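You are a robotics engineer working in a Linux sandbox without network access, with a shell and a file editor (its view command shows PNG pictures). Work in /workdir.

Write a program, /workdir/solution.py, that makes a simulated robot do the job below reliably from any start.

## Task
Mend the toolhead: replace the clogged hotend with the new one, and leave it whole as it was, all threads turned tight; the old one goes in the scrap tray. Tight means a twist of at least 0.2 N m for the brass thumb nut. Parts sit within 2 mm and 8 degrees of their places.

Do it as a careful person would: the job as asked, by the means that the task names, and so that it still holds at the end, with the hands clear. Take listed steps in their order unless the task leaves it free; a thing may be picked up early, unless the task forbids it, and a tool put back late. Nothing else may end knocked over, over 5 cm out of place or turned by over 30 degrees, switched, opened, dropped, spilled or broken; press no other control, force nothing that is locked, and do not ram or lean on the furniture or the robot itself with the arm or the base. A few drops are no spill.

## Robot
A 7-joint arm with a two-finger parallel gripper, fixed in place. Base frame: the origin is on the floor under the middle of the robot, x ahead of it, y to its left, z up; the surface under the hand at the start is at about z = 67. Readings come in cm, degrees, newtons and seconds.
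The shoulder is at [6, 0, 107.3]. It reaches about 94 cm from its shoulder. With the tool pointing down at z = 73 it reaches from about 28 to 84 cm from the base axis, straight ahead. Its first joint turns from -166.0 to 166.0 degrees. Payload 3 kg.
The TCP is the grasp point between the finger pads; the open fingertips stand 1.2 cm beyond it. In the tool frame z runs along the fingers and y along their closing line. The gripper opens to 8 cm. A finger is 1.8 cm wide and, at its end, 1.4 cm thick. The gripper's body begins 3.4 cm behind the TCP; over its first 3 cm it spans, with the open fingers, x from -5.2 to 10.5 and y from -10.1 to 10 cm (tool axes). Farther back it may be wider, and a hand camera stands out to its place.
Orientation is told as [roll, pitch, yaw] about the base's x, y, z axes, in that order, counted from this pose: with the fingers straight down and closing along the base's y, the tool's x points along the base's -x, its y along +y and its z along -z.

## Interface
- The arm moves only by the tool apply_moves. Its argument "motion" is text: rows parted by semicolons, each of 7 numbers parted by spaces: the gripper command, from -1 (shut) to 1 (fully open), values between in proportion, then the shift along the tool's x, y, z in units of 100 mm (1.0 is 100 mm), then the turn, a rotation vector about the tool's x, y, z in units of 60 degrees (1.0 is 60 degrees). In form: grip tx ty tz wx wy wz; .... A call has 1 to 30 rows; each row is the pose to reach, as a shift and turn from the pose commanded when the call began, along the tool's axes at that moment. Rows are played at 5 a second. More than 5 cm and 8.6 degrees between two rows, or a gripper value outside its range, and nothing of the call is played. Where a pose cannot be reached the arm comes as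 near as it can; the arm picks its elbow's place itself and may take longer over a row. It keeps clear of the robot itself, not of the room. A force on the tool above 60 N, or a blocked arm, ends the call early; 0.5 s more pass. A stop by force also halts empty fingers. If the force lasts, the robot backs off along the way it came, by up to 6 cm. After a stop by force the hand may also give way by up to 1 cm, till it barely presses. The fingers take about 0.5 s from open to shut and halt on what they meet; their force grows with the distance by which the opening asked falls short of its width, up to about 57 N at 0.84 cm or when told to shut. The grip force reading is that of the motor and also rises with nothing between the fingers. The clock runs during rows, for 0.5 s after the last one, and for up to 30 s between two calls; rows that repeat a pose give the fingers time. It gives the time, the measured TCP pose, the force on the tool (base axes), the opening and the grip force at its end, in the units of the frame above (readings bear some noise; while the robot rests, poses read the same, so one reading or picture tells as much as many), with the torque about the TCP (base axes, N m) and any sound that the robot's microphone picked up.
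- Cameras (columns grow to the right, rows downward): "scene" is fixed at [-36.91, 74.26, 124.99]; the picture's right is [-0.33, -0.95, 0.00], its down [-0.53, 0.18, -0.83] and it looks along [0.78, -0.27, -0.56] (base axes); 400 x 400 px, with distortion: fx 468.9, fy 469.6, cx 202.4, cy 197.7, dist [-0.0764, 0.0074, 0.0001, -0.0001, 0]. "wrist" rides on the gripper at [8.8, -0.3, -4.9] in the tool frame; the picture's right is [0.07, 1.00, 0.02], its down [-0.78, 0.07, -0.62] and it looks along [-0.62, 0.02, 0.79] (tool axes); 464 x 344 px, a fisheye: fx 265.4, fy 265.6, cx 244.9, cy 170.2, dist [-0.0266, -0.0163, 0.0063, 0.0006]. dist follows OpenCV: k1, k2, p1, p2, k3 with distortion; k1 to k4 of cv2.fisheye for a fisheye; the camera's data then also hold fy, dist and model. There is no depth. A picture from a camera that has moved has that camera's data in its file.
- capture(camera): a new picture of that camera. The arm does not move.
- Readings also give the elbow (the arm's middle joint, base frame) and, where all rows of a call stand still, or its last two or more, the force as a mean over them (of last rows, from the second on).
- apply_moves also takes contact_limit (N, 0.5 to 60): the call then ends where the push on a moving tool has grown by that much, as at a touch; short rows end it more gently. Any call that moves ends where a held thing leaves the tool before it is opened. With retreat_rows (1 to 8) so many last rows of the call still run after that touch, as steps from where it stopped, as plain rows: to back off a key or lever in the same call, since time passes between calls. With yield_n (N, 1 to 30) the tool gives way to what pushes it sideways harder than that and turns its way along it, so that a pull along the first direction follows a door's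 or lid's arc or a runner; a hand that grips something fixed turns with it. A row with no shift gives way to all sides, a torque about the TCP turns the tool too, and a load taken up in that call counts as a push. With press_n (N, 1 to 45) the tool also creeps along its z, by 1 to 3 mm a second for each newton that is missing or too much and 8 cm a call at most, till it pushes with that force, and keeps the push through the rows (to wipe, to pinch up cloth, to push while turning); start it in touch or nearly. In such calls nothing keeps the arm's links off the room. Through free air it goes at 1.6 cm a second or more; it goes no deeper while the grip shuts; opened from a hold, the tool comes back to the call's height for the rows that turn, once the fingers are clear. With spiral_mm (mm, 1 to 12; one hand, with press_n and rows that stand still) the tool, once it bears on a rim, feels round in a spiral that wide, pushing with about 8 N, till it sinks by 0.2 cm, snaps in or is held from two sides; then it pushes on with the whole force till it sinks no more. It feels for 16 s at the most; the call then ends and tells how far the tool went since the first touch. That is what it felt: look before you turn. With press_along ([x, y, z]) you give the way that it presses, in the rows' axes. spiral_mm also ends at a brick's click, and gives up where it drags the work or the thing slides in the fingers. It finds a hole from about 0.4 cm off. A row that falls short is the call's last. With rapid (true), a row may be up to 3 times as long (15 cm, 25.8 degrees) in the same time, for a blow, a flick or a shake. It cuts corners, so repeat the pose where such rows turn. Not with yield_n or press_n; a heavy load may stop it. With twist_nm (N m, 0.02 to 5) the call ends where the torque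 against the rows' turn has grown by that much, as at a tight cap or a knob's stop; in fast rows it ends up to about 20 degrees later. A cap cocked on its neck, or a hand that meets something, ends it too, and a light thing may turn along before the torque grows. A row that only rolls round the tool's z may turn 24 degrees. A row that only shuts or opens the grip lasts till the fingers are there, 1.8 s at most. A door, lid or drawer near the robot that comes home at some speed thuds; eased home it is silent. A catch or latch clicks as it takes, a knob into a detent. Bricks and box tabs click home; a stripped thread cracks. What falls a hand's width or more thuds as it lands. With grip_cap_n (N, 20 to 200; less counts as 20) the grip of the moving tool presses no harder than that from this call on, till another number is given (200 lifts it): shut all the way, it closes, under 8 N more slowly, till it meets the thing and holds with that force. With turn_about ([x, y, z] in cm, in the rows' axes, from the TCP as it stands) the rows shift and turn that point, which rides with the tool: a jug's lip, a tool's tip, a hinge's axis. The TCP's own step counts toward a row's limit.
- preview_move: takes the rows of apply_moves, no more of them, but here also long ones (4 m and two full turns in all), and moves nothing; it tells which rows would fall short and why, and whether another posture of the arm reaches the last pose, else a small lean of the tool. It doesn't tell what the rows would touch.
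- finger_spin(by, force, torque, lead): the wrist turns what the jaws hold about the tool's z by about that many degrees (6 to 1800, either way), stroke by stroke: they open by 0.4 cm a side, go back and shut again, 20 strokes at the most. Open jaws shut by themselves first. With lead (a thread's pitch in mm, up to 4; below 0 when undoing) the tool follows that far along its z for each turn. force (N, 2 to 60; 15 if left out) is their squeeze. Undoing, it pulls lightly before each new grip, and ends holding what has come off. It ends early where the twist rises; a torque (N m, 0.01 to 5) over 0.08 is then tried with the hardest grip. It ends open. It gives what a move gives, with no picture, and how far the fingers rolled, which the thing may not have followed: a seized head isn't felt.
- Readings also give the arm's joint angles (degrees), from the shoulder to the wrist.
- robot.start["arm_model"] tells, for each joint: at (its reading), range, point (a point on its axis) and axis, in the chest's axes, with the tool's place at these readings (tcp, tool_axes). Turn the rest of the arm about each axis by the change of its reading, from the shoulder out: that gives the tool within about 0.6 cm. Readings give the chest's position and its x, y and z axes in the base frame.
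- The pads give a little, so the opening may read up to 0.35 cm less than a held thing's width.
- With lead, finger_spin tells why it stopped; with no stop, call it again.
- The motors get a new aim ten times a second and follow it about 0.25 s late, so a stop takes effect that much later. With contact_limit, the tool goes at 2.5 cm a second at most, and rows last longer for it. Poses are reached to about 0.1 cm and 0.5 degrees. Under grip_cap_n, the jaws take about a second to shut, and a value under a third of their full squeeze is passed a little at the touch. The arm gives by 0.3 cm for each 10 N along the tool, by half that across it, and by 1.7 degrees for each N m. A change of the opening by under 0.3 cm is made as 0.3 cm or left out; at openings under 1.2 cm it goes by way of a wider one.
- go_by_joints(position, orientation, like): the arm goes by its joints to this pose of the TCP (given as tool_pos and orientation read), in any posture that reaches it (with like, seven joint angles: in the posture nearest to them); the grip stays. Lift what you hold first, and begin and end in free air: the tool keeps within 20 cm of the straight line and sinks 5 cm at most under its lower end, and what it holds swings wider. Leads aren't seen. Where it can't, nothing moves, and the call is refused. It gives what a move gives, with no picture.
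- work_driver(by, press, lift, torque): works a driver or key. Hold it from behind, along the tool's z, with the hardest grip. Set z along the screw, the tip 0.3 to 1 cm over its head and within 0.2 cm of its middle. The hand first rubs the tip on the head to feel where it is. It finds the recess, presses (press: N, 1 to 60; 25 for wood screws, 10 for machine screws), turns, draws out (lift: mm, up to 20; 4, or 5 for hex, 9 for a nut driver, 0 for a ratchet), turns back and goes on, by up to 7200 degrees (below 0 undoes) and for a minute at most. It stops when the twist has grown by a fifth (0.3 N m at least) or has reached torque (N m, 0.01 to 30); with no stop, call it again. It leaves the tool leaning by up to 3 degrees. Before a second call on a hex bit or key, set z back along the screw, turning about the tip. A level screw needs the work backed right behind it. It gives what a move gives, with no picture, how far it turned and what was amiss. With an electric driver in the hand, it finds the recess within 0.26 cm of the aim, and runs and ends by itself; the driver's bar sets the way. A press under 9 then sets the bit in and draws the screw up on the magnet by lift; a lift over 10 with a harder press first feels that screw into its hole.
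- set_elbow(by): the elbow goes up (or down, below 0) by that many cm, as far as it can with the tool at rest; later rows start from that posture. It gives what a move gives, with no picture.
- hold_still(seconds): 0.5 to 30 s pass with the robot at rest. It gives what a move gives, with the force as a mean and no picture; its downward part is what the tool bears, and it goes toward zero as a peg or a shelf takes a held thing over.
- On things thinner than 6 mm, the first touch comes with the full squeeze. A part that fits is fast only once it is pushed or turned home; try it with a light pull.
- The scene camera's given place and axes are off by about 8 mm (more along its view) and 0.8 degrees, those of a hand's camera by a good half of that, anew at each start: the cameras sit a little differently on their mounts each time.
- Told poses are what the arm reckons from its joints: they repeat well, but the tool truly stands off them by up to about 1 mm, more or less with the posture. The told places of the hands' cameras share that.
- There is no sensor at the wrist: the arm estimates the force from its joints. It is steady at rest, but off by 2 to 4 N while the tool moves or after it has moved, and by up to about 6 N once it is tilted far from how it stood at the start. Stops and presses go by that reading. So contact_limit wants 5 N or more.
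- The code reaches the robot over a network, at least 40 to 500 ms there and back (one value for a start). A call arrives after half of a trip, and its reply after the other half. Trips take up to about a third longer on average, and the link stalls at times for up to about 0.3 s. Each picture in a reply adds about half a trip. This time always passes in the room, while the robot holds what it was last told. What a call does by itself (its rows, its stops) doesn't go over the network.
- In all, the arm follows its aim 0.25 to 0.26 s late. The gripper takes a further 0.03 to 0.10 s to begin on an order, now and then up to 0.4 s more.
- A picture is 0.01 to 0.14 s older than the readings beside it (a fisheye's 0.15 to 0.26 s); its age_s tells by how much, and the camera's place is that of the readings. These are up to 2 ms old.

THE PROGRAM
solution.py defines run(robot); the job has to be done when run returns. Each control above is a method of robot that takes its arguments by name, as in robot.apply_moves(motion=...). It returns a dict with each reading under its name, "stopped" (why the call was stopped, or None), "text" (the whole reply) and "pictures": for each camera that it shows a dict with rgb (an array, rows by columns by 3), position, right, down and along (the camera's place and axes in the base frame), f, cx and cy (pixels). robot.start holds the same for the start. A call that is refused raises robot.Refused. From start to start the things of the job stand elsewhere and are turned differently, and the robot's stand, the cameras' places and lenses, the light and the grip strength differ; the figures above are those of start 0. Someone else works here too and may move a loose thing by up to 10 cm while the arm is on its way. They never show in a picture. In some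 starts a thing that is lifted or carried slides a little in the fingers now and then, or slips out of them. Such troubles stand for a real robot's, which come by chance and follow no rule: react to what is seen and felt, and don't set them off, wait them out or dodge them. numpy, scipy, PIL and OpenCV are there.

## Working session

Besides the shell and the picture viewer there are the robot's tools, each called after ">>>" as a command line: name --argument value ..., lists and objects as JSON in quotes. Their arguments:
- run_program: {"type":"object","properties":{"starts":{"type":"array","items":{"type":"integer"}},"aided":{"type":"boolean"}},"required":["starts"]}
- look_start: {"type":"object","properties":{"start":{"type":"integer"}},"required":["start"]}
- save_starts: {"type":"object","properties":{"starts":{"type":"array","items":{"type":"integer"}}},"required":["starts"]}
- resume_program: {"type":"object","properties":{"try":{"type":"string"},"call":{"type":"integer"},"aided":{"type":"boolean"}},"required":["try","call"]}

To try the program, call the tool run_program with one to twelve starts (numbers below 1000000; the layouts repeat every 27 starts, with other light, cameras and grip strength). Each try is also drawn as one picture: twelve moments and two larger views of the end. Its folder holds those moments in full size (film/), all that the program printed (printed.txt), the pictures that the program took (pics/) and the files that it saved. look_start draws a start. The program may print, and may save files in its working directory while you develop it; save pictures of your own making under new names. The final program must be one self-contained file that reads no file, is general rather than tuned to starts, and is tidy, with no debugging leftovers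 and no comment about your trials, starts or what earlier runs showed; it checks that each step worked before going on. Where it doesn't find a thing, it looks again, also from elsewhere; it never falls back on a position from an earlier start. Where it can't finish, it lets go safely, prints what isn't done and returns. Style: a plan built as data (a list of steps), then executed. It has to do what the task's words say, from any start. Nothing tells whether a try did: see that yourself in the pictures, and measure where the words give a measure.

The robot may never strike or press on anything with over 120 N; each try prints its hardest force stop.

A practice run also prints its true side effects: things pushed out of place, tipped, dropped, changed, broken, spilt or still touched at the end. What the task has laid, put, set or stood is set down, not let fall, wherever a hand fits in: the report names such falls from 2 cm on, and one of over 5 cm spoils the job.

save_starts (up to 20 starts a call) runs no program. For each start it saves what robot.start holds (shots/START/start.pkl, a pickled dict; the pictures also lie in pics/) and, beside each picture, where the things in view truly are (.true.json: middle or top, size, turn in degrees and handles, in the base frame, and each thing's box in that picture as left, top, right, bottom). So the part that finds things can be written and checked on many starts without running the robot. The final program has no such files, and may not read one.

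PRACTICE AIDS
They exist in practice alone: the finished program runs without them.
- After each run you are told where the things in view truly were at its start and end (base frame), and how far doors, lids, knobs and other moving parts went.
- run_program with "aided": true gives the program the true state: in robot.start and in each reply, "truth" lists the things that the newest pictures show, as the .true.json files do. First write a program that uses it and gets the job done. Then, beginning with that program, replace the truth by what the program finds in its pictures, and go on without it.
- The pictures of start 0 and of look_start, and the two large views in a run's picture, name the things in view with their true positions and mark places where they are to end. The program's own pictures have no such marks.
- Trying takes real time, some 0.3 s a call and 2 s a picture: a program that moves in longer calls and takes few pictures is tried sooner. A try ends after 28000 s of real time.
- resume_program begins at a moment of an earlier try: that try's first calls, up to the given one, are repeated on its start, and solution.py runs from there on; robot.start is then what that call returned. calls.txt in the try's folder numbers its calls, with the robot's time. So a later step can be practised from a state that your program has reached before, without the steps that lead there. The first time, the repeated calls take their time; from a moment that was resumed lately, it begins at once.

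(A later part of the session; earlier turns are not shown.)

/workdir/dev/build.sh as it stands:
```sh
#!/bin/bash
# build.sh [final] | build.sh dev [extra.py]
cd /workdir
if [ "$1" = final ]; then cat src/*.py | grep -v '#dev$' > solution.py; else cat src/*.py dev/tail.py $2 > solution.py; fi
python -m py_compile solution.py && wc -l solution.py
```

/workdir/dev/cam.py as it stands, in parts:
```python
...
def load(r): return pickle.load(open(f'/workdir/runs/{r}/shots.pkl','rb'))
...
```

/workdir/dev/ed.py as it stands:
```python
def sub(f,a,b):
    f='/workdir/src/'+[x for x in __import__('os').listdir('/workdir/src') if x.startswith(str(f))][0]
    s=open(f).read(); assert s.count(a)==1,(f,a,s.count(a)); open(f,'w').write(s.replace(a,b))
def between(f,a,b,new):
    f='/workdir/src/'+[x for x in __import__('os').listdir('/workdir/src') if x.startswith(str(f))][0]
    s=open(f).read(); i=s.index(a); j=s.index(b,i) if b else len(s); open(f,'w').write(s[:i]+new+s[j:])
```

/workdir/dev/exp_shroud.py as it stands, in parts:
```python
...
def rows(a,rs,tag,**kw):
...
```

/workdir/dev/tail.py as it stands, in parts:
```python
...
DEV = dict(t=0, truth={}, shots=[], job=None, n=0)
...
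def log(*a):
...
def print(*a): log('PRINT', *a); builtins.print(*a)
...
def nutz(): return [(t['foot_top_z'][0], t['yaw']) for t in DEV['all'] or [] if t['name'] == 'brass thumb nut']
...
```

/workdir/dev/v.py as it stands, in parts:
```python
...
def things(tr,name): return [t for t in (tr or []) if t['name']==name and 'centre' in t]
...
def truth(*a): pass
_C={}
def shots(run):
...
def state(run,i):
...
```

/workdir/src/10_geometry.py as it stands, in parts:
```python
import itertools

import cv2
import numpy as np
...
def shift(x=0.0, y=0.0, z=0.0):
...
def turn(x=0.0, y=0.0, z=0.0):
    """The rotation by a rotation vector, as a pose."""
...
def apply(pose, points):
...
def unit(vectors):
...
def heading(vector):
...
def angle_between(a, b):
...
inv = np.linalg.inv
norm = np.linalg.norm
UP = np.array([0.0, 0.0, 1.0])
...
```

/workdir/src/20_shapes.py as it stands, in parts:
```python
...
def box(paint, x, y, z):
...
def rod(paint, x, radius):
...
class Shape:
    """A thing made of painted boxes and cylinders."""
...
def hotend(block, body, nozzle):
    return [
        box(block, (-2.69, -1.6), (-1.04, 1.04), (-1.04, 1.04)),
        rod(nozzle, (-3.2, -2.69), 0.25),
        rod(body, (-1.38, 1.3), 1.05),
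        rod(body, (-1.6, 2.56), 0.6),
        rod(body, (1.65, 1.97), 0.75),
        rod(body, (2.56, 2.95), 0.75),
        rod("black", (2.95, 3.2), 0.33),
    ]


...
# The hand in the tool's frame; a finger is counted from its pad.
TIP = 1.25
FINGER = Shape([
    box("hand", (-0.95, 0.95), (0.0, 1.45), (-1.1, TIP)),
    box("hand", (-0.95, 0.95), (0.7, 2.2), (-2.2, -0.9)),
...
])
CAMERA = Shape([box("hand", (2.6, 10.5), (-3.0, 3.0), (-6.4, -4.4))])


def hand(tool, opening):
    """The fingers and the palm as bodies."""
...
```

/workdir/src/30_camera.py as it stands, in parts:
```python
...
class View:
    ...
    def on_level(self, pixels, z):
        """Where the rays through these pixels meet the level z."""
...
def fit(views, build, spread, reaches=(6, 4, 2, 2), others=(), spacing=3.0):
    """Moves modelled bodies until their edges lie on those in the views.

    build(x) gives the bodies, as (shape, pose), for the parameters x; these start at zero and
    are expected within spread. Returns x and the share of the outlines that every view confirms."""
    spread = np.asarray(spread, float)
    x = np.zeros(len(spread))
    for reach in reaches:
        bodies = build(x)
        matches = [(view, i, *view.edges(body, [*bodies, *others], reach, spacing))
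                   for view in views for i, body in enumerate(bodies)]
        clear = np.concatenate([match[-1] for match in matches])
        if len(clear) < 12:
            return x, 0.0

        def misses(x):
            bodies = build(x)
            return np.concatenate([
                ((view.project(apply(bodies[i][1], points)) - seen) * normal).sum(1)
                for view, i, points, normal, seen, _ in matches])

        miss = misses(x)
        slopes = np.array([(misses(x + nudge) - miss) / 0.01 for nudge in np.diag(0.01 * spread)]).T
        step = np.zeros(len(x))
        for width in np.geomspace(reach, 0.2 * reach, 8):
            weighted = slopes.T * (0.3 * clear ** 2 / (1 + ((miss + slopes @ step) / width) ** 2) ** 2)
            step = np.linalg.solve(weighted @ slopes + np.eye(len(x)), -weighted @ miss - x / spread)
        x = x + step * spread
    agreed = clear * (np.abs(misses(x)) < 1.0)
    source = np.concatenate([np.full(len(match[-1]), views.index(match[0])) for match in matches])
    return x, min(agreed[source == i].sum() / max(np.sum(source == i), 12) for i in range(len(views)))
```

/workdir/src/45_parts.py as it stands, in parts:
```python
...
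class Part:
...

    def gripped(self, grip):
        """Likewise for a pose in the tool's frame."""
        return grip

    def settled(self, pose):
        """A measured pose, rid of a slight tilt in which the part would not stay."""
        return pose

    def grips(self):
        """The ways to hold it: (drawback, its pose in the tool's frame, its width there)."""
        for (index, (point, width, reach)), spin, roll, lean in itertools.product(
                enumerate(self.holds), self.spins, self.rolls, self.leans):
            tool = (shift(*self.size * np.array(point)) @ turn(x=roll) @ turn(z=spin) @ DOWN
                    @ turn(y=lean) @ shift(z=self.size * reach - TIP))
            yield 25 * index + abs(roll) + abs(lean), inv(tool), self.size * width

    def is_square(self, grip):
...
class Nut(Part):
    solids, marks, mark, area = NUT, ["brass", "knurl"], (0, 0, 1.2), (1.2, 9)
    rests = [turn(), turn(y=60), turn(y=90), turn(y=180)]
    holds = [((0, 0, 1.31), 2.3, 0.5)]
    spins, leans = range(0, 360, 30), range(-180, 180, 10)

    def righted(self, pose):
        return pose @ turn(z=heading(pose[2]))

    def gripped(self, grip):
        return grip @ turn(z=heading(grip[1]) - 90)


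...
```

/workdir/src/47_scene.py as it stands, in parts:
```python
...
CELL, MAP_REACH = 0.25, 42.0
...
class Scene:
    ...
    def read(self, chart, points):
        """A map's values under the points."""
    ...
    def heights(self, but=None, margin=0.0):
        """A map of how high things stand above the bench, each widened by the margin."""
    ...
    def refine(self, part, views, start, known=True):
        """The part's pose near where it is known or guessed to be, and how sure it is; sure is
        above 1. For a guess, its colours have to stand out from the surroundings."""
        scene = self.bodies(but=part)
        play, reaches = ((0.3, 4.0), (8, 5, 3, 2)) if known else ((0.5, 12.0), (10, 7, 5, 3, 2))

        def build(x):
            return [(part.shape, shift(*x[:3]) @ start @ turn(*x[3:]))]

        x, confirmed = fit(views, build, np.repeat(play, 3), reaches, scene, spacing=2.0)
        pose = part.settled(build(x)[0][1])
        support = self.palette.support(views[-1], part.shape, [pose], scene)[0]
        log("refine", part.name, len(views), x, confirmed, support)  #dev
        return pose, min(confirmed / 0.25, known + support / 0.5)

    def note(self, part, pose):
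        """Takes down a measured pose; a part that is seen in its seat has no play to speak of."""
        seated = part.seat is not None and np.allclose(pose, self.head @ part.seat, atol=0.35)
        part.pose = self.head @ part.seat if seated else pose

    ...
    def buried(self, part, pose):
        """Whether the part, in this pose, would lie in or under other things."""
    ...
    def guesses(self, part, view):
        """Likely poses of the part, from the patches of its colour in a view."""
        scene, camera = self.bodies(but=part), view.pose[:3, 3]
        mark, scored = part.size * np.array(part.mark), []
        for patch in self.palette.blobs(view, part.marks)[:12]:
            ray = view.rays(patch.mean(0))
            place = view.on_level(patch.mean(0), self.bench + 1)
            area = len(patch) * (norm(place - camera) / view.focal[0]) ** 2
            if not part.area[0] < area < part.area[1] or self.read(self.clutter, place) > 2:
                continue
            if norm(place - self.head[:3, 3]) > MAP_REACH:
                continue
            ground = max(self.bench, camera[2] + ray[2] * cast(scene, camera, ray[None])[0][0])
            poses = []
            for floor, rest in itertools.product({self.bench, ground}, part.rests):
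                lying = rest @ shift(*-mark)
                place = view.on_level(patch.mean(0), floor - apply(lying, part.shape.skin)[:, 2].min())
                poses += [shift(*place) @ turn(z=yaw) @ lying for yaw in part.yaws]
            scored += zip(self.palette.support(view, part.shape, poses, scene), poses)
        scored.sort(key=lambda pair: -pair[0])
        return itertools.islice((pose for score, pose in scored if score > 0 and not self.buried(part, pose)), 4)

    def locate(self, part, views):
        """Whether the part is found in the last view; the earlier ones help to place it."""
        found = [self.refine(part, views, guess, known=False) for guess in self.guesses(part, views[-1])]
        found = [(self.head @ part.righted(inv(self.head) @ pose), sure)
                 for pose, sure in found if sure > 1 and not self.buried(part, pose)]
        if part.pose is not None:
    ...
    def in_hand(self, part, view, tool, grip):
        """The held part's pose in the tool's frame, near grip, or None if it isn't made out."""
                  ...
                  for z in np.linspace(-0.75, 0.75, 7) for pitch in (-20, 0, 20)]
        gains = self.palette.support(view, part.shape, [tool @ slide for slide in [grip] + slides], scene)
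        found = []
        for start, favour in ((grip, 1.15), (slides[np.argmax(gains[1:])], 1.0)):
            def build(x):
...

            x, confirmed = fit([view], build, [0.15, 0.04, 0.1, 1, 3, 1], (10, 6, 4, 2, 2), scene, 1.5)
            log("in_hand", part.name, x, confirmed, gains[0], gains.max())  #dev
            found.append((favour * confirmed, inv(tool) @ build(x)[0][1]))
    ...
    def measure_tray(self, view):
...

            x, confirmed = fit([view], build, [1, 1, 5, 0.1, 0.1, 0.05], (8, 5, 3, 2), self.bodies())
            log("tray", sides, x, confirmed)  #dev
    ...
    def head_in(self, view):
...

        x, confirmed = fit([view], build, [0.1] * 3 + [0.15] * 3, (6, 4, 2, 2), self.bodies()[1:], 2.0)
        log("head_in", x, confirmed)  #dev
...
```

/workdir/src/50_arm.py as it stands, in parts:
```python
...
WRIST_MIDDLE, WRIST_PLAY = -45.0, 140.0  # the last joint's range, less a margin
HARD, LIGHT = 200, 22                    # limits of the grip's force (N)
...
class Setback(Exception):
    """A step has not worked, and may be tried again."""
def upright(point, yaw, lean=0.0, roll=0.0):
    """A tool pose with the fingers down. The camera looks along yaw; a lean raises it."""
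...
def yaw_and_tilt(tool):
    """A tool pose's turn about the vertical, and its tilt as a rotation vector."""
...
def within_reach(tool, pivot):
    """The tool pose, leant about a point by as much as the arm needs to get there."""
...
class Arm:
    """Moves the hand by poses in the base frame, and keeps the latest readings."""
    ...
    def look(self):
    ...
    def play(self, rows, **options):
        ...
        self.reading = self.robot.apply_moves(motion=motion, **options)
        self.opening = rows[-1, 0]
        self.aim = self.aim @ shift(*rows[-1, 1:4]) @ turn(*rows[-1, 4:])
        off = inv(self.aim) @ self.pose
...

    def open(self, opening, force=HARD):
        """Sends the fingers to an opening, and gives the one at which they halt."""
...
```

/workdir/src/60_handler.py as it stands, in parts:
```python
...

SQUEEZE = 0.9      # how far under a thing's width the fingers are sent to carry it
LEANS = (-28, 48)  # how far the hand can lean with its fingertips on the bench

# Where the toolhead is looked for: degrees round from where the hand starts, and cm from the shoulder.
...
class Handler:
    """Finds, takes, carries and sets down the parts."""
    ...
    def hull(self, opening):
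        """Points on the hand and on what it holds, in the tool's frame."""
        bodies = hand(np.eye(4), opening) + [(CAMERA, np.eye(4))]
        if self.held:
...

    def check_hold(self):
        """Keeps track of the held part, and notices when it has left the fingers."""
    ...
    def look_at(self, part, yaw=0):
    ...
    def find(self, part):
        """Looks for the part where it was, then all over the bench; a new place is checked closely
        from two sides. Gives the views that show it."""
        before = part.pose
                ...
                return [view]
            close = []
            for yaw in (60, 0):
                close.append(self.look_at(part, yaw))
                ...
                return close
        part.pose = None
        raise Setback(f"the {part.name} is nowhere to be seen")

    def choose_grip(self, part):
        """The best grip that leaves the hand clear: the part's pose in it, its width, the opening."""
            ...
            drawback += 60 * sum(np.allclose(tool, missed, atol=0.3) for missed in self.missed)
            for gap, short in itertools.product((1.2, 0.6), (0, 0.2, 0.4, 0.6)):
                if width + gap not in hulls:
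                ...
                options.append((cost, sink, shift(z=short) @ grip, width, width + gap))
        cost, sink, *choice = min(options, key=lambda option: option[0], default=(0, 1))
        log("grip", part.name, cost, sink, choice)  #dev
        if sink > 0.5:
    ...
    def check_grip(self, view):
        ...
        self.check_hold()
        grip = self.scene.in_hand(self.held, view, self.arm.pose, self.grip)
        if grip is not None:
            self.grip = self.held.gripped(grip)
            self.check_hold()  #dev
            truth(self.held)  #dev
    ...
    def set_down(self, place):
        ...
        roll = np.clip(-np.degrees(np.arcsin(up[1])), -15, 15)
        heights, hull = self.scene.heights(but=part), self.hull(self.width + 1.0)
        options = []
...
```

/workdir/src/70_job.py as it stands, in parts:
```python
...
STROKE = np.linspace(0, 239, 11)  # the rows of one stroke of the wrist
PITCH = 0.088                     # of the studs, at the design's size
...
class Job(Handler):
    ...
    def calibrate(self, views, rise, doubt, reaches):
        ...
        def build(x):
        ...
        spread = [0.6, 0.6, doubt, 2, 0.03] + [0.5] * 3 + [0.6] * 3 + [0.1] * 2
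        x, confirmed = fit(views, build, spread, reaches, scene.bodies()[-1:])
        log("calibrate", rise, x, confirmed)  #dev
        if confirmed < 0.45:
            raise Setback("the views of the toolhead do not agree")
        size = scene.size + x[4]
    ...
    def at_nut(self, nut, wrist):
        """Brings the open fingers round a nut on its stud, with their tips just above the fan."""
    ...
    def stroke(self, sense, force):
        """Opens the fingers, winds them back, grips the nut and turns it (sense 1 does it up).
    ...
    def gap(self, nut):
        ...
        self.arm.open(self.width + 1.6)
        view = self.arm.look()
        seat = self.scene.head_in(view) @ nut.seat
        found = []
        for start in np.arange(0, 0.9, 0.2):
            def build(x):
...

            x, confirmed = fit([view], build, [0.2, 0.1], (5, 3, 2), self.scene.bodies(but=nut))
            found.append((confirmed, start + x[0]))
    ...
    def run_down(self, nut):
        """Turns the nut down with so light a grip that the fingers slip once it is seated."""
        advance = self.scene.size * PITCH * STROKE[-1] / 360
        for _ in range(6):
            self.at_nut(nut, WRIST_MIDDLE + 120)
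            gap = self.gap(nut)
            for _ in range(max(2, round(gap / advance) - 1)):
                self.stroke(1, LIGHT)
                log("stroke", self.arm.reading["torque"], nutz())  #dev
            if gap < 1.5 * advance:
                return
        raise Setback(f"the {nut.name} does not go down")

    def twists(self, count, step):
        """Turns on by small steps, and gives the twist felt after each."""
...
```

```bash
cd /workdir && cat > /tmp/e.py <<'E'
exec(open('/workdir/dev/ed.py').read())
# A
between(50,'        self.opening = rows[-1, 0]\n','    def open(','''        self.opening, last = rows[-1, 0], rows[-1]
        touched = "row's line" in str(self.reading["stopped"])
        if touched:
            way = np.vstack([np.linspace(a, b, 20) for a, b in zip([0 * last, *rows], rows)])
            last = way[np.argmin(norm(apply(self.aim, way[:, 1:4]) - self.pose[:3, 3], axis=1))]
        self.aim = self.aim @ shift(*last[1:4]) @ turn(*last[4:])
        off = inv(self.aim) @ self.pose
        played = not self.reading["stopped"] and norm(off[:3, 3]) < 0.8 and np.trace(off) > 3.995
        if not played and not touched:
            self.aim = self.pose
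        return played

''')
# B
sub(20,"        rod(nozzle, (-3.2, -2.69), 0.25),\n","        rod(nozzle, (-2.98, -2.69), 0.35),\n        rod(nozzle, (-3.2, -2.98), 0.1),\n")
between(45,'    def gripped(self, grip):\n        """Likewise','    def settled','''    def gripped(self, grip):
        """A pose in the tool's frame as the pads make it: midway between them, and along them."""
        closing = grip[1, :3]
        grip = grip @ turn(*np.degrees(np.cross(unit(self.pinched(closing)), closing)))
        return shift(y=-grip[1, 3]) @ grip

    def pinched(self, closing):
        """The direction, in the part's frame and near to closing, in which the pads can press it."""
        return np.round(closing)

''')
sub(45,'''    def gripped(self, grip):
        return grip @ turn(z=heading(grip[1]) - 90)
''','''    def gripped(self, grip):
        return super().gripped(grip @ turn(z=heading(grip[1]) - 90))
''')
sub(45,'''    def settled(self, pose):
        roll =''','''    def pinched(self, closing):
        return closing * [0, 1, 1]

    def settled(self, pose):
        roll =''')
sub(60,'''        grip = self.scene.in_hand(self.held, view, self.arm.pose, self.grip)
        if grip is not None:
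            self.grip = self.held.gripped(grip)
''','''        grip = self.scene.in_hand(self.held, view, self.arm.pose, self.held.gripped(self.grip))
        if grip is not None:
            self.grip = grip
''')
sub(47,"x, confirmed = fit([view], build, [0.15, 0.04, 0.1, 1, 3, 1]","x, (confirmed,) = fit([view], build, [0.15, 0.04, 0.1, 1, 3, 0.3]")
# fit returns shares
sub(30,"Returns x and the share of the outlines that every view confirms.","Returns x and the share of the outlines that each view confirms.")
sub(30,"            return x, 0.0\n","            return x, np.zeros(len(views))\n")
sub(30,"    return x, min(agreed[source == i].sum() / max(np.sum(source == i), 12) for i in range(len(views)))","    return x, [agreed[source == i].sum() / max(np.sum(source == i), 12) for i in range(len(views))]")
sub(40,"x, confirmed = fit(","x, (confirmed,) = fit(")
sub(47,"x, confirmed = fit([view], build, [1, 1, 5","x, (confirmed,) = fit([view], build, [1, 1, 5")
sub(47,"x, confirmed = fit([view], build, [0.1] * 3","x, (confirmed,) = fit([view], build, [0.1] * 3")
sub(70,"        if confirmed < 0.45:\n","        if min(confirmed) < 0.45:\n")
between(47,'        x, confirmed = fit(views, build, np.repeat','    def note(','''        x, shares = fit(views, build, np.repeat(play, 3), reaches, scene, spacing=2.0)
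        pose, confirmed = part.settled(build(x)[0][1]), statistics.median_low(shares)
        log("refine", part.name, known, x, np.array(shares), angle_between(pose[:3, 2], UP))  #dev
        if known:
            return pose, min(confirmed, shares[-1]) / 0.25
        support = max(self.palette.support(view, part.shape, [pose], scene)[0] for view in views)
        return pose, min(confirmed / 0.25, support / 0.5)

''')
sub(10,"import itertools\n","import itertools\nimport statistics\n")
between(47,'            poses = []\n            for floor','        found = [(self.head @ part.righted','''            for floor, rest in itertools.product({self.bench, ground}, part.rests):
                lying = rest @ shift(*-mark)
                place = view.on_level(patch.mean(0), floor - apply(lying, part.shape.skin)[:, 2].min())
                poses = [shift(*place) @ turn(z=yaw) @ lying for yaw in part.yaws]
                scores = self.palette.support(view, part.shape, poses, scene)
                scored += [(scores[i], poses[i]) for i in np.argsort(-scores)[:max(4 // len(part.rests), 1)]]
        scored.sort(key=lambda pair: -pair[0])
        return itertools.islice((pose for score, pose in scored if score > 0 and not self.buried(part, pose)), 6)

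    def locate(self, part, views):
        """Whether the part is found in the views; its pose is brought up to date."""
        found = [self.refine(part, views, guess, known=False) for view in views for guess in self.guesses(part, view)]
''')
between(60,'            close = []\n','        part.pose = None\n','''            close = [self.look_at(part, yaw) for yaw in (0, 60, 120)]
            if self.scene.locate(part, close):
                truth(part)  #dev
                return close
''')
sub(60,"from two sides. Gives","from three sides. Gives")
sub(45,"    rests = [turn(), turn(y=60), turn(y=90), turn(y=180)]\n","    rests = [turn(y=tilt) for tilt in range(0, 181, 30)]\n")
# E
sub(45,"range(0, 360, 30), range(-180, 180, 10)","range(0, 360, 30), range(-180, 180, 5)")
sub(60,"LEANS = (-28, 48)  # how far the hand can lean with its fingertips on the bench\n","")
sub(60,"SQUEEZE = 0.9      #","SQUEEZE = 0.9  #")
sub(20,"TIP = 1.25\n","TIP = 1.25\nLEANS = (-28, 48)  # how far the hand can lean with its fingertips on the bench\n")
sub(45,"            yield 25 * index + abs(roll) + abs(lean), inv(tool), self.size * width\n",
"""            lasting = lean - np.clip(lean, *LEANS)  # the tilt with which it could be set down at best
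            yield 25 * index + abs(roll) + abs(lean) + 5 * abs(lasting), inv(tool), self.size * width
""")
between(60,'            for gap, short in itertools.product','        cost, sink, *choice','''            corners = (0, 0.55 * np.sign(tool[2, 0])) if abs(tool[2, 0]) > 0.3 else (0,)
            for gap, short, corner in itertools.product((1.2, 0.6), (0, 0.2, 0.4, 0.6), corners):
                if width + gap not in hulls:
                    hulls[width + gap] = self.hull(width + gap)
                sink = self.scene.sink(heights, apply(tool @ shift(corner, 0, -short), hulls[width + gap])) + 0.1
                cost = drawback + 60 * short + 20 * abs(corner) - 20 * gap + 2000 * max(sink, 0)
                options.append((cost, sink, shift(-corner, 0, short) @ grip, width, width + gap))
''')
sub(60,'log("grip", part.name, cost, sink, choice)','log("grip", part.name, cost, sink, choice and (choice[0][:3, 2], apply(choice[0], part.size * np.array(part.holds[0][0])), choice[2] - choice[1], yaw_and_tilt(part.pose @ inv(choice[0]))[1]))')
# D
sub(20,'''CAMERA = Shape([box("hand", (2.6, 10.5), (-3.0, 3.0), (-6.4, -4.4))])
''','''CAMERA = Shape([box("hand", (2.6, 10.5), (-3.0, 3.0), (-6.4, -4.4))])
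UNDERSIDE = np.vstack([np.mgrid[-2:2:5j, -9:9:19j, -3.4:-3].reshape(3, -1).T,
                       np.mgrid[3:10:8j, -2:2:5j, -4.4:-4].reshape(3, -1).T])
''')
between(60,'        bodies = hand(np.eye(4), opening) +','    def check_hold','''        bodies = hand(np.eye(4), opening) + ([(self.held.shape, self.grip)] if self.held else [])
        return np.vstack([CAMERA.skin, UNDERSIDE, *(apply(pose, shape.skin) for shape, pose in bodies)])

''')
between(60,'        heights, hull = self.scene.heights(but=part), self','            askew =','''        heights, hull = self.scene.heights(but=part, margin=2 * CELL), self.hull(self.width + 1.0)

        def landed(tool):
            return shift(*(place - tool @ self.grip)[:2, 3], place[2, 3] - apply(tool, hull)[:, 2].min()) @ tool

        options = []
        for yaw in range(0, 360, 10):
            tool = landed(place @ upright((0, 0, 0), yaw, lean, roll))
            tool = landed(within_reach(tool, (tool @ self.grip)[:3, 3]))
''')
# C
between(70,'        view = self.arm.look()\n        seat = self.scene.head_in','        found = []\n        for start','''        view, seat = self.arm.look(), self.scene.head @ nut.seat
''')
sub(70,"x, confirmed = fit([view], build, [0.2, 0.1]","x, (confirmed,) = fit([view], build, [0.2, 0.1]")
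between(70,'        advance = self.scene.size','    def twists','''        advance = self.scene.size * PITCH * STROKE[-1] / 360
        self.at_nut(nut, WRIST_MIDDLE + 120)
        for _ in range(int(max(self.gap(nut), 0) / advance) + 2):
            self.stroke(1, LIGHT)
            log("stroke", self.arm.reading["torque"], nutz())  #dev
        if self.gap(nut) > 0.25:
            raise Setback(f"the {nut.name} has not gone down")

''')
E
python /tmp/e.py && dev/build.sh dev && grep -n "stroke \[" runs/030_start4/log.txt | head -14; grep -B2 -A6 "447.3 gap" runs/030_start4/log.txt | cut -c1-200
```

```text
1515 solution.py
446: 454.1 stroke [-0.2, 0.16, 0.09] [(70.0, 35.0), (74.5, -136.0)]
448: 460.4 stroke [-0.29, 0.27, 0.0] [(70.0, 35.0), (74.4, -16.0)]
450: 467.3 stroke [-0.21, 0.28, 0.06] [(70.0, 35.0), (74.3, 104.0)]
452: 473.6 stroke [0.0, 0.07, -0.01] [(70.0, 35.0), (74.3, -136.0)]
454: 479.9 stroke [-0.11, 0.17, -0.02] [(70.0, 35.0), (74.2, -16.0)]
456: 486.3 stroke [-0.19, 0.02, 0.17] [(70.0, 35.0), (74.1, 105.0)]
458: 492.9 stroke [-0.27, -0.02, 0.16] [(70.0, 35.0), (74.1, -136.0)]
460: 500.0 stroke [-0.12, 0.09, 0.05] [(70.0, 35.0), (74.0, 74.0)]
462: 506.9 stroke [-0.11, 0.13, 0.02] [(70.0, 35.0), (74.0, 73.0)]
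473: 519.7 stroke [-0.18, 0.05, 0.11] [(70.0, 35.0), (74.0, 71.0)]
475: 526.6 stroke [-0.02, 0.07, 0.11] [(70.0, 35.0), (74.0, 70.0)]
486: 540.1 stroke [-0.21, 0.12, -0.07] [(70.0, 35.0), (74.0, 69.0)]
488: 547.0 stroke [-0.09, 0.06, 0.09] [(70.0, 35.0), (74.0, 69.0)]
596: 653.5 stroke [-0.11, -0.14, 0.14] [(74.5, 81.0), (74.0, 46.0)]
 447.3 shot 44
 447.3 head_in [-0.07 -0.02 -0.03 -0.01 -0.05  0.07] 0.62
 447.3 gap right nut 0.58 0.85 [(70.0, 35.0), (74.5, 103.0)]
 454.1     . 271 apply [ 0.03 -4.81  6.4 ] -50.1 [ 0.1 -0.1] F [-1.3, 3.4, -1.9] T 0.09 w 2.29 17.30 [ 87  53 -16  87  19  42  65]  
 454.1 stroke [-0.2, 0.16, 0.09] [(70.0, 35.0), (74.5, -136.0)]
 460.4     . 272 apply [ 0.06 -4.84  6.41] -50.2 [ 0.1 -0.1] F [2.7, 6.0, 0.3] T 0.00 w 2.29 17.10 [ 87  53 -16  87  19  42  65]  
 460.4 stroke [-0.29, 0.27, 0.0] [(70.0, 35.0), (74.4, -16.0)]
 467.3     . 273 apply [ 0.04 -4.84  6.42] -50.1 [0.1 0. ] F [2.1, 5.0, 0.4] T 0.06 w 2.29 17.30 [ 87  53 -16  87  19  42  65]  
 467.3 stroke [-0.21, 0.28, 0.06] [(70.0, 35.0), (74.3, 104.0)]
```

```bash
cd /workdir && cat > /tmp/a.py <<'E'
import re,glob
for f in sorted(glob.glob('/workdir/runs/0[23][09]_start*/log.txt')):
    out=[];cur=None
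    for l in open(f):
        m=re.search(r' (gap \w+ nut (\S+) \S+|stroke \[.*?\]) (\[\(.*\])',l)
        if not m: continue
        z=eval(m.group(3))
        if m.group(2) and float(m.group(2))>0.4: cur=[float(m.group(2)),0]; out.append(cur)
        elif cur and not m.group(2) and len(z)==len(prev):
            d=max((a[1]-b[1]+20)%360-20 for a,b in zip(prev,z)); cur[1]+=d/239
        prev=z
    print(f.split('/')[-2],[(a,round(b,1)) for a,b in out])
E
python /tmp/a.py
```

```text
020_start17 []
020_start24 []
020_start26 []
020_start7 []
020_start8 []
020_start9 []
029_start1 [(0.6, 8.0), (0.69, 9.5)]
029_start11 [(0.46, 7.1), (0.49, 7.7)]
029_start17 []
029_start2 []
029_start22 [(0.51, 6.7), (0.53, 6.0)]
029_start24 [(0.56, 7.1), (0.55, 7.5)]
029_start26 []
029_start3 [(0.75, 8.1), (0.7, 8.1)]
029_start4 []
029_start6 [(0.5, 8.0), (0.54, 8.1)]
029_start7 [(0.44, 7.1), (0.47, 7.1)]
029_start9 [(0.76, 9.1), (0.73, 9.0)]
030_start10 [(0.61, 7.7), (0.61, 7.8)]
030_start12 [(0.56, 7.8), (0.6, 7.9)]
030_start13 [(0.63, 7.3)]
030_start14 [(0.58, 7.1), (0.53, 7.2)]
030_start15 []
030_start16 [(0.5, 8.2), (0.5, 8.3)]
030_start17 [(0.57, 7.7), (0.56, 7.8)]
030_start2 []
030_start26 []
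030_start4 [(0.58, 7.7), (0.55, 7.7)]
030_start5 [(0.6, 10.0), (0.62, 10.1)]
030_start8 [(0.48, 7.6), (0.52, 7.8)]
```

```bash
cd /workdir && python - <<'E'
exec(open('/workdir/dev/ed.py').read())
sub(70,"/ advance) + 2):","/ advance) + 1):")
E
cat > dev/x_drop.py <<'E'

# dev: lets things go on the way, to practise the recovery
_rng = np.random.default_rng(); _D = dict(n=0, on=False)
_travel, _play = Handler.travel, Arm.play
def travel(self, goal, opening=None):
    far = norm((goal - self.arm.aim)[:2, 3]) > 4
    _D['on'] = bool(self.held) and far and _D['n'] < 6 and _rng.random() < (0.55 if 'nut' in self.held.name else 0.3)
    try: return _travel(self, goal, opening)
    finally: _D['on'] = False
def play(self, rows, **o):
    if _D['on'] and len(rows) > 3:
        _D['on'] = False; _D['n'] += 1; k = _rng.integers(0, len(rows) - 1); w = rows[0][0]
        rows = np.array(rows[:k + 4], float); rows[k:, 0] += 2.2; log('PRINT DROP', DEV['job'].held.name, k)
        _play(self, rows, **o); _play(self, [(w, 0, 0, 0, 0, 0, 0)]); return False
    return _play(self, rows, **o)
Handler.travel, Arm.play = travel, play
E
dev/build.sh dev dev/x_drop.py; cat > /tmp/a.py <<'E'
exec(open('/workdir/dev/v.py').read())
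VERB=True
run='030_start26'
views=[state(run,i)[0] for i in (58,57,55)]
_,sc=state(run,58); part=sc.parts['right nut']; t=time.time()
print(sc.locate(part,views), inv(sc.head)@part.pose, time.time()-t)
class R: start=dict(tool_pos=[0,0,0],orientation=[0,0,0],grip_width=8)
h=Handler(R); h.scene=sc; t=time.time(); h.choose_grip(part); print(time.time()-t)
for tilt,z in ((180,1.83),(90,1.18),(59,0.6),(0,0)):
  for yaw in (0,90,180):
    part.pose=sc.head@shift(-10,-9,z*sc.size)@turn(z=yaw)@turn(y=tilt); h.choose_grip(part)
for i in (28,29,30):
    view,sc=state(run,i); part=sc.parts['new hotend']; print(sc.in_hand(part,view,view.tool,part.gripped(shots(run)[i]['grip'])))
E
python /tmp/a.py
```

```text
1531 solution.py
refine right nut False [ 0.05  0.06  0.02  0.2   1.01 -0.05] [0.8  0.51 0.4 ] 151.0044257520072
refine right nut False [ 0.86  0.32  0.01 17.43 29.36  0.4 ] [0.5  0.21 0.25] 61.64109208161308
refine right nut False [ 0.14  0.2   0.08  8.93  5.74 -0.01] [0.36 0.29 0.21] 169.3849098911463
refine right nut False [  0.09   0.37  -0.35 -10.11  -8.41  -0.07] [0.34 0.23 0.24] 52.20770488407681
refine right nut False [-0.03  0.03 -0.08 -1.77  2.5  -0.01] [0.3  0.3  0.15] 92.49650356715702
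refine right nut False [-0.02  0.28 -0.61  9.28 -7.78  0.09] [0.3  0.25 0.21] 111.85682732952444
refine right nut False [ 0.13  0.78 -1.07  2.1   4.81  0.03] [0.28 0.28 0.23] 154.72959169567403
refine right nut False [ -0.77   0.65  -0.81 -16.13  -6.48   0.13] [0.42 0.31 0.14] 28.080444383564643
refine right nut False [-0.32  0.36  0.03  7.28  1.68 -0.06] [0.79 0.51 0.4 ] 150.84184555043296
refine right nut False [ 0.12  0.33 -0.45  9.14 -0.53 -0.  ] [0.79 0.39 0.27] 30.729874896413474
refine right nut False [-0.03  0.07 -0.2   4.28  2.51  0.04] [0.29 0.22 0.21] 92.5076317893009
refine right nut False [ 0.07  0.13  0.1  -0.87  8.47 -0.02] [0.36 0.26 0.18] 171.48819314089116
refine right nut False [-0.28  0.49 -0.19 -8.59 -6.91  0.08] [0.39 0.29 0.34] 53.5150868835578
refine right nut False [  0.35   0.07  -0.6  -13.14 -12.16   0.04] [0.47 0.25 0.19] 17.905577062468733
refine right nut True [ 0.05  0.06 -0.01  0.08 -2.92 -0.02] [0.35 0.26 0.31] 60.16319200693621
True [[ 0.87  0.09  0.49 -7.29]
 [ 0.08 -1.    0.05 -3.46]
 [ 0.49  0.   -0.87  2.38]
 [ 0.    0.    0.    1.  ]] 5.0351340770721436
grip right nut 714.6543580610974 -0.12789895155193562 (array([ 0.64, -0.  ,  0.77]), array([ 0.  , -0.  ,  1.31]), np.float64(1.2000000000000002), array([-14.24, -13.92,   0.  ]))
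0.28838491439819336
grip right nut 771.1116904743958 -0.14022879945432862 (array([0.5 , 0.  , 0.87]), array([0.55, 0.  , 1.11]), np.float64(1.2000000000000002), array([ -0., -30.,   0.]))
grip right nut 771.1116904743958 -0.14022879945432862 (array([0.5 , 0.  , 0.87]), array([0.55, 0.  , 1.11]), np.float64(1.2000000000000002), array([  0., -30.,   0.]))
grip right nut 771.1116904743958 -0.14022879945432862 (array([ 0.5 , -0.  ,  0.87]), array([ 0.55, -0.  ,  1.11]), np.float64(1.2000000000000002), array([  0., -30.,  -0.]))
grip right nut 319.1233962737657 -0.01814026336902827 (array([ 0.98, -0.  , -0.17]), array([0.  , 0.  , 0.71]), np.float64(1.2000000000000002), array([  0., -10.,   0.]))
grip right nut 423.2823057376869 -0.05632352049001951 (array([-0.97,  0.  , -0.26]), array([0.  , 0.  , 1.31]), np.float64(1.2000000000000002), array([ 0., 15., -0.]))
grip right nut 196.50403757768836 -0.23065016263093127 (array([ 0.87,  0.  , -0.5 ]), array([-0.  ,  0.  ,  0.71]), np.float64(1.2000000000000002), array([  0., -30.,   0.]))
grip right nut 139.12170477057106 -0.27964252679562096 (array([ 0.77, -0.  , -0.64]), array([-0.  ,  0.  ,  0.71]), np.float64(1.2000000000000002), array([ 0., -9.,  0.]))
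grip right nut 215.39936058043588 0.019782482083931546 (array([-0.5 ,  0.  , -0.87]), array([-0.55, -0.  ,  1.31]), np.float64(0.6000000000000001), array([-26.17,  23.53,  -0.  ]))
grip right nut -10.903855891564984 -0.2040407598896735 (array([-0.17,  0.  , -0.98]), array([-0.  ,  0.  ,  0.71]), np.float64(1.2000000000000002), array([ 0., 49., -0.]))
grip right nut -23.88900017223798 -0.7736114166654687 (array([ 0.,  0., -1.]), array([0.  , 0.  , 0.71]), np.float64(1.2000000000000002), array([0., 0., 0.]))
grip right nut -23.88900017223798 -0.7736114166654687 (array([ 0.,  0., -1.]), array([0.  , 0.  , 0.71]), np.float64(1.2000000000000002), array([0., 0., 0.]))
grip right nut -23.889000172237978 -0.7736114166654687 (array([ 0.,  0., -1.]), array([0.  , 0.  , 0.71]), np.float64(1.2000000000000002), array([0., 0., 0.]))
in_hand new hotend [ 0.06  0.03  0.06 -0.31  1.45  0.15] 0.6265876614317603 2.138779011178524 2.2972393329326923
in_hand new hotend [ 0.13  0.   -0.04 -0.17  0.06  0.03] 0.5205803213193435 2.138779011178524 2.2972393329326923
[[-1.   -0.   -0.03  0.1 ]
 [-0.    1.   -0.01  0.04]
 [ 0.03 -0.01 -1.    0.46]
 [ 0.    0.    0.    1.  ]]
in_hand new hotend [ 0.01  0.01  0.06 -0.17  2.09  0.07] 0.6199535586969639 2.3885020009287588 2.3885020009287588
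in_hand new hotend [ 0.01  0.01  0.06 -0.17  2.09  0.07] 0.6199535586969639 2.3885020009287588 2.3885020009287588
[[-1.   -0.   -0.04  0.18]
 [-0.    1.   -0.01  0.01]
 [ 0.04 -0.01 -1.    0.41]
 [ 0.    0.    0.    1.  ]]
in_hand new hotend [-0.05  0.    0.06 -0.06  1.74  0.05] 0.600246894650343 2.1819121478355092 2.3763031461345614
in_hand new hotend [ 0.02 -0.03 -0.04  0.07  0.3  -0.02] 0.554306884765625 2.1819121478355092 2.3763031461345614
[[-1.   -0.   -0.04  0.18]
 [-0.    1.   -0.    0.  ]
 [ 0.04 -0.   -1.    0.39]
 [ 0.    0.    0.    1.  ]]
```

```bash
cd /workdir && cat > /tmp/a.py <<'E'
exec(open('/workdir/dev/v.py').read())
import os
data=[]
if os.path.exists('/tmp/inh.pkl'): _C.update(pickle.load(open('/tmp/inh.pkl','rb')))
else:
  keepers={}
  for d in sorted(glob.glob('/workdir/runs/029_*')+glob.glob('/workdir/runs/030_*')):
    run=d.split('/')[-1]
    if not os.path.isdir(d): continue
    S=shots(run); k=[p for p in S if p.get('held')=='new hotend' and norm(apply(inv(p['head']),p['p'])[:2])<1][-1:]
    if k: keepers[run]=k
    _C.clear()
  pickle.dump(keepers,open('/tmp/inh.pkl','wb')); _C.update(keepers)
E=[]
for run in list(_C):
    view,sc=state(run,0); part=sc.parts['new hotend']; p=shots(run)[0]
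    g0=part.gripped(p['grip']); g=sc.in_hand(part,view,view.tool,g0); t=things(p['truth'],'new hotend')
    if g is None or not t: print(run,'none'); continue
    e=inv(sc.head)[:3,:3]@((view.tool@g)[:3,3]-t[0]['centre']); E.append([*e,np.degrees(g[2,0])])
    print(run,round(sc.size,2),e,g[:3,3],np.degrees([g0[2,0],g[2,0],g[1,0],g[1,2]]))
print(np.mean(E,0),np.std(E,0))
E
python /tmp/a.py
```

```text
029_start1 1.0 [ 0.06  0.01 -0.06] [-0.01 -0.02  0.57] [-1.9  -2.22  0.1   0.18]
029_start11 0.92 [0.13 0.06 0.08] [-0.01  0.02  0.51] [-2.84 -3.63 -0.05  0.36]
029_start17 1.04 [-0.02  0.06 -0.06] [0.13 0.04 0.42] [ 0.64  0.94 -0.08 -0.33]
029_start22 1.1 [-0.01 -0.02  0.09] [ 0.03 -0.01  0.54] [-2.39 -4.97  0.06 -0.36]
029_start24 1.06 [ 0.02 -0.08  0.07] [0.1  0.02 0.92] [ 0.76 -0.71 -0.13  0.03]
029_start3 1.1 [0.07 0.08 0.16] [0.1  0.05 0.46] [ 0.61 -1.64 -0.11 -0.17]
029_start6 0.94 [ 0.09 -0.1  -0.03] [-0.07 -0.03  0.58] [-1.17 -2.26 -0.02  0.72]
029_start7 0.93 [ 0.07 -0.02 -0.04] [-0.11  0.02  0.58] [-3.88 -4.96 -0.04  0.11]
029_start9 1.09 [-0.01 -0.13 -0.09] [ 0.23 -0.    0.52] [-0.78 -3.33 -0.04  0.07]
030_start10 1.09 [ 0.08 -0.09  0.05] [ 0.04 -0.02  0.23] [-1.   -2.24  0.05 -0.44]
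030_start12 1.08 [-0.05  0.03  0.04] [ 0.14 -0.03  0.36] [ 0.9  -0.23  0.08 -0.11]
030_start13 1.11 [ 0.09 -0.05  0.08] [-0.01 -0.02  0.45] [ 0.88 -0.1   0.09  0.19]
030_start14 1.09 [ 0.   -0.01  0.07] [0.09 0.01 0.38] [ 0.54  2.16 -0.04 -0.42]
030_start15 none
030_start16 0.91 [ 0.    0.02 -0.08] [0.05 0.   0.69] [ 1.69  0.51  0.04 -0.4 ]
030_start17 1.04 [ 0.05 -0.07 -0.02] [ 0.03 -0.    0.6 ] [ 0.85  1.48 -0.    0.62]
030_start26 1.08 [-0.03  0.01  0.  ] [0.06 0.   0.49] [ 2.25  3.35 -0.03  0.26]
030_start4 0.99 [ 0.01 -0.04  0.04] [ 0.13 -0.01  0.9 ] [ 2.3   1.32  0.05 -4.99]
030_start5 0.91 [-0.09  0.05 -0.01] [0.03 0.02 0.75] [ 1.61  1.72 -0.05  0.08]
030_start8 0.91 [-0.05  0.07 -0.01] [-0.02  0.02  0.63] [ 2.55  3.15 -0.07 -0.7 ]
[ 0.02 -0.01  0.01 -0.61] [0.06 0.06 0.07 2.5 ]
```

```bash
cd /workdir && sed -i "s/g0=part.gripped(p\['grip'\]);/g0=part.gripped(p['grip']); g0=g0@turn(y=np.degrees(-g0[2,0]));/" /tmp/a.py && python /tmp/a.py | tail -4; python - <<'E'
exec(open('/workdir/dev/ed.py').read())
sub(47,"for start, favour in ((grip, 1.15), (slides[np.argmax(gains[1:])], 1.0)):","for start, pitch, favour in ((grip, 0.5, 1.2), (slides[np.argmax(gains)], 3, 1.0)):")
sub(47,"[0.15, 0.04, 0.1, 1, 3, 0.3]","[0.15, 0.04, 0.1, 1, pitch, 0.3]")
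sub(47,"for slide in [grip] + slides]","for slide in slides]")
sub(47,", gains[0], gains.max())",", gains.max())")
E
python /tmp/a.py
```

```text
030_start4 0.99 [-0.   -0.04  0.04] [ 0.15 -0.02  0.9 ] [ 0.01  1.02 -0.11 -4.96]
030_start5 0.91 [-0.1   0.05  0.01] [0.04 0.02 0.73] [ 0.    1.62 -0.04  0.07]
030_start8 0.91 [-0.05  0.07 -0.01] [-0.02  0.02  0.63] [ 0.    2.83 -0.1  -0.7 ]
[ 0.02 -0.01  0.02 -0.54] [0.05 0.06 0.07 2.02]
029_start1 1.0 [ 0.05  0.01 -0.01] [ 0.01 -0.02  0.52] [-0.   -0.19  0.02  0.14]
029_start11 0.92 [0.09 0.05 0.09] [0.04 0.01 0.51] [-0.   -0.12 -0.03  0.25]
029_start17 1.04 [-0.01  0.06 -0.04] [0.12 0.04 0.4 ] [ 0.    0.04 -0.08 -0.31]
029_start22 1.1 [-0.06 -0.03  0.03] [ 0.08 -0.02  0.6 ] [-0.   -0.08  0.06 -0.2 ]
029_start24 1.06 [ 0.01 -0.08  0.05] [0.11 0.02 0.94] [ 0.   -0.12 -0.12  0.01]
029_start3 1.1 [0.04 0.08 0.15] [0.12 0.04 0.47] [ 0.   -0.01 -0.16 -0.03]
029_start6 0.94 [ 0.09 -0.1   0.04] [-0.06 -0.02  0.51] [-0.   -0.24  0.03  0.69]
029_start7 0.93 [-0.05 -0.01 -0.02] [0.01 0.03 0.56] [-0.   -0.2  -0.06  0.08]
029_start9 1.09 [-0.02 -0.13 -0.06] [ 0.24 -0.    0.48] [-0.   -0.1   0.    0.38]
030_start10 1.09 [ 0.03 -0.09  0.06] [ 0.09 -0.02  0.22] [-0.   -0.13  0.04 -0.35]
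030_start12 1.08 [-0.05  0.03  0.03] [ 0.14 -0.03  0.36] [ 0.   -0.05  0.07 -0.12]
030_start13 1.11 [ 0.09 -0.05  0.08] [-0.01 -0.02  0.45] [0.   0.02 0.08 0.21]
030_start14 1.09 [ 0.04 -0.01  0.09] [0.05 0.01 0.36] [ 0.    0.09 -0.01 -0.55]
030_start15 none
030_start16 0.91 [ 0.01  0.02 -0.08] [ 0.05 -0.    0.69] [ 0.    0.12  0.02 -0.38]
030_start17 1.04 [ 0.1  -0.07 -0.04] [-0.02 -0.01  0.62] [ 0.   -0.    0.05  0.62]
030_start26 1.08 [ 0.02 -0.01  0.04] [ 0.01 -0.01  0.45] [ 0.   -0.02  0.03  0.31]
030_start4 0.99 [ 0.01 -0.04  0.08] [ 0.13 -0.02  0.86] [ 0.01 -0.09 -0.1  -4.94]
030_start5 0.91 [-0.07  0.05  0.01] [0.02 0.02 0.73] [ 0.   -0.04 -0.03  0.09]
030_start8 0.91 [0.01 0.07 0.  ] [-0.08  0.02  0.62] [ 0.    0.05  0.02 -0.68]
[ 0.02 -0.01  0.03 -0.06] [0.05 0.06 0.06 0.1 ]
```

```bash
cd /workdir && grep "in_hand new" runs/030_start15/log.txt | tail -4; dev/build.sh dev dev/x_drop.py
```

```text
 492.4 in_hand new hotend [ 0.05 -0.03  0.02  0.36  1.65 -0.31] 0.67 2.37 2.43
 492.4 in_hand new hotend [ 0.1  -0.01 -0.09  0.28  0.4   0.14] 0.57 2.37 2.43
 499.4 in_hand new hotend [ 0.02 -0.    0.    0.06  0.01  0.01] 0.65 2.47 2.47
 499.4 in_hand new hotend [ 0.02 -0.    0.    0.06  0.01  0.01] 0.65 2.47 2.47
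1531 solution.py
```

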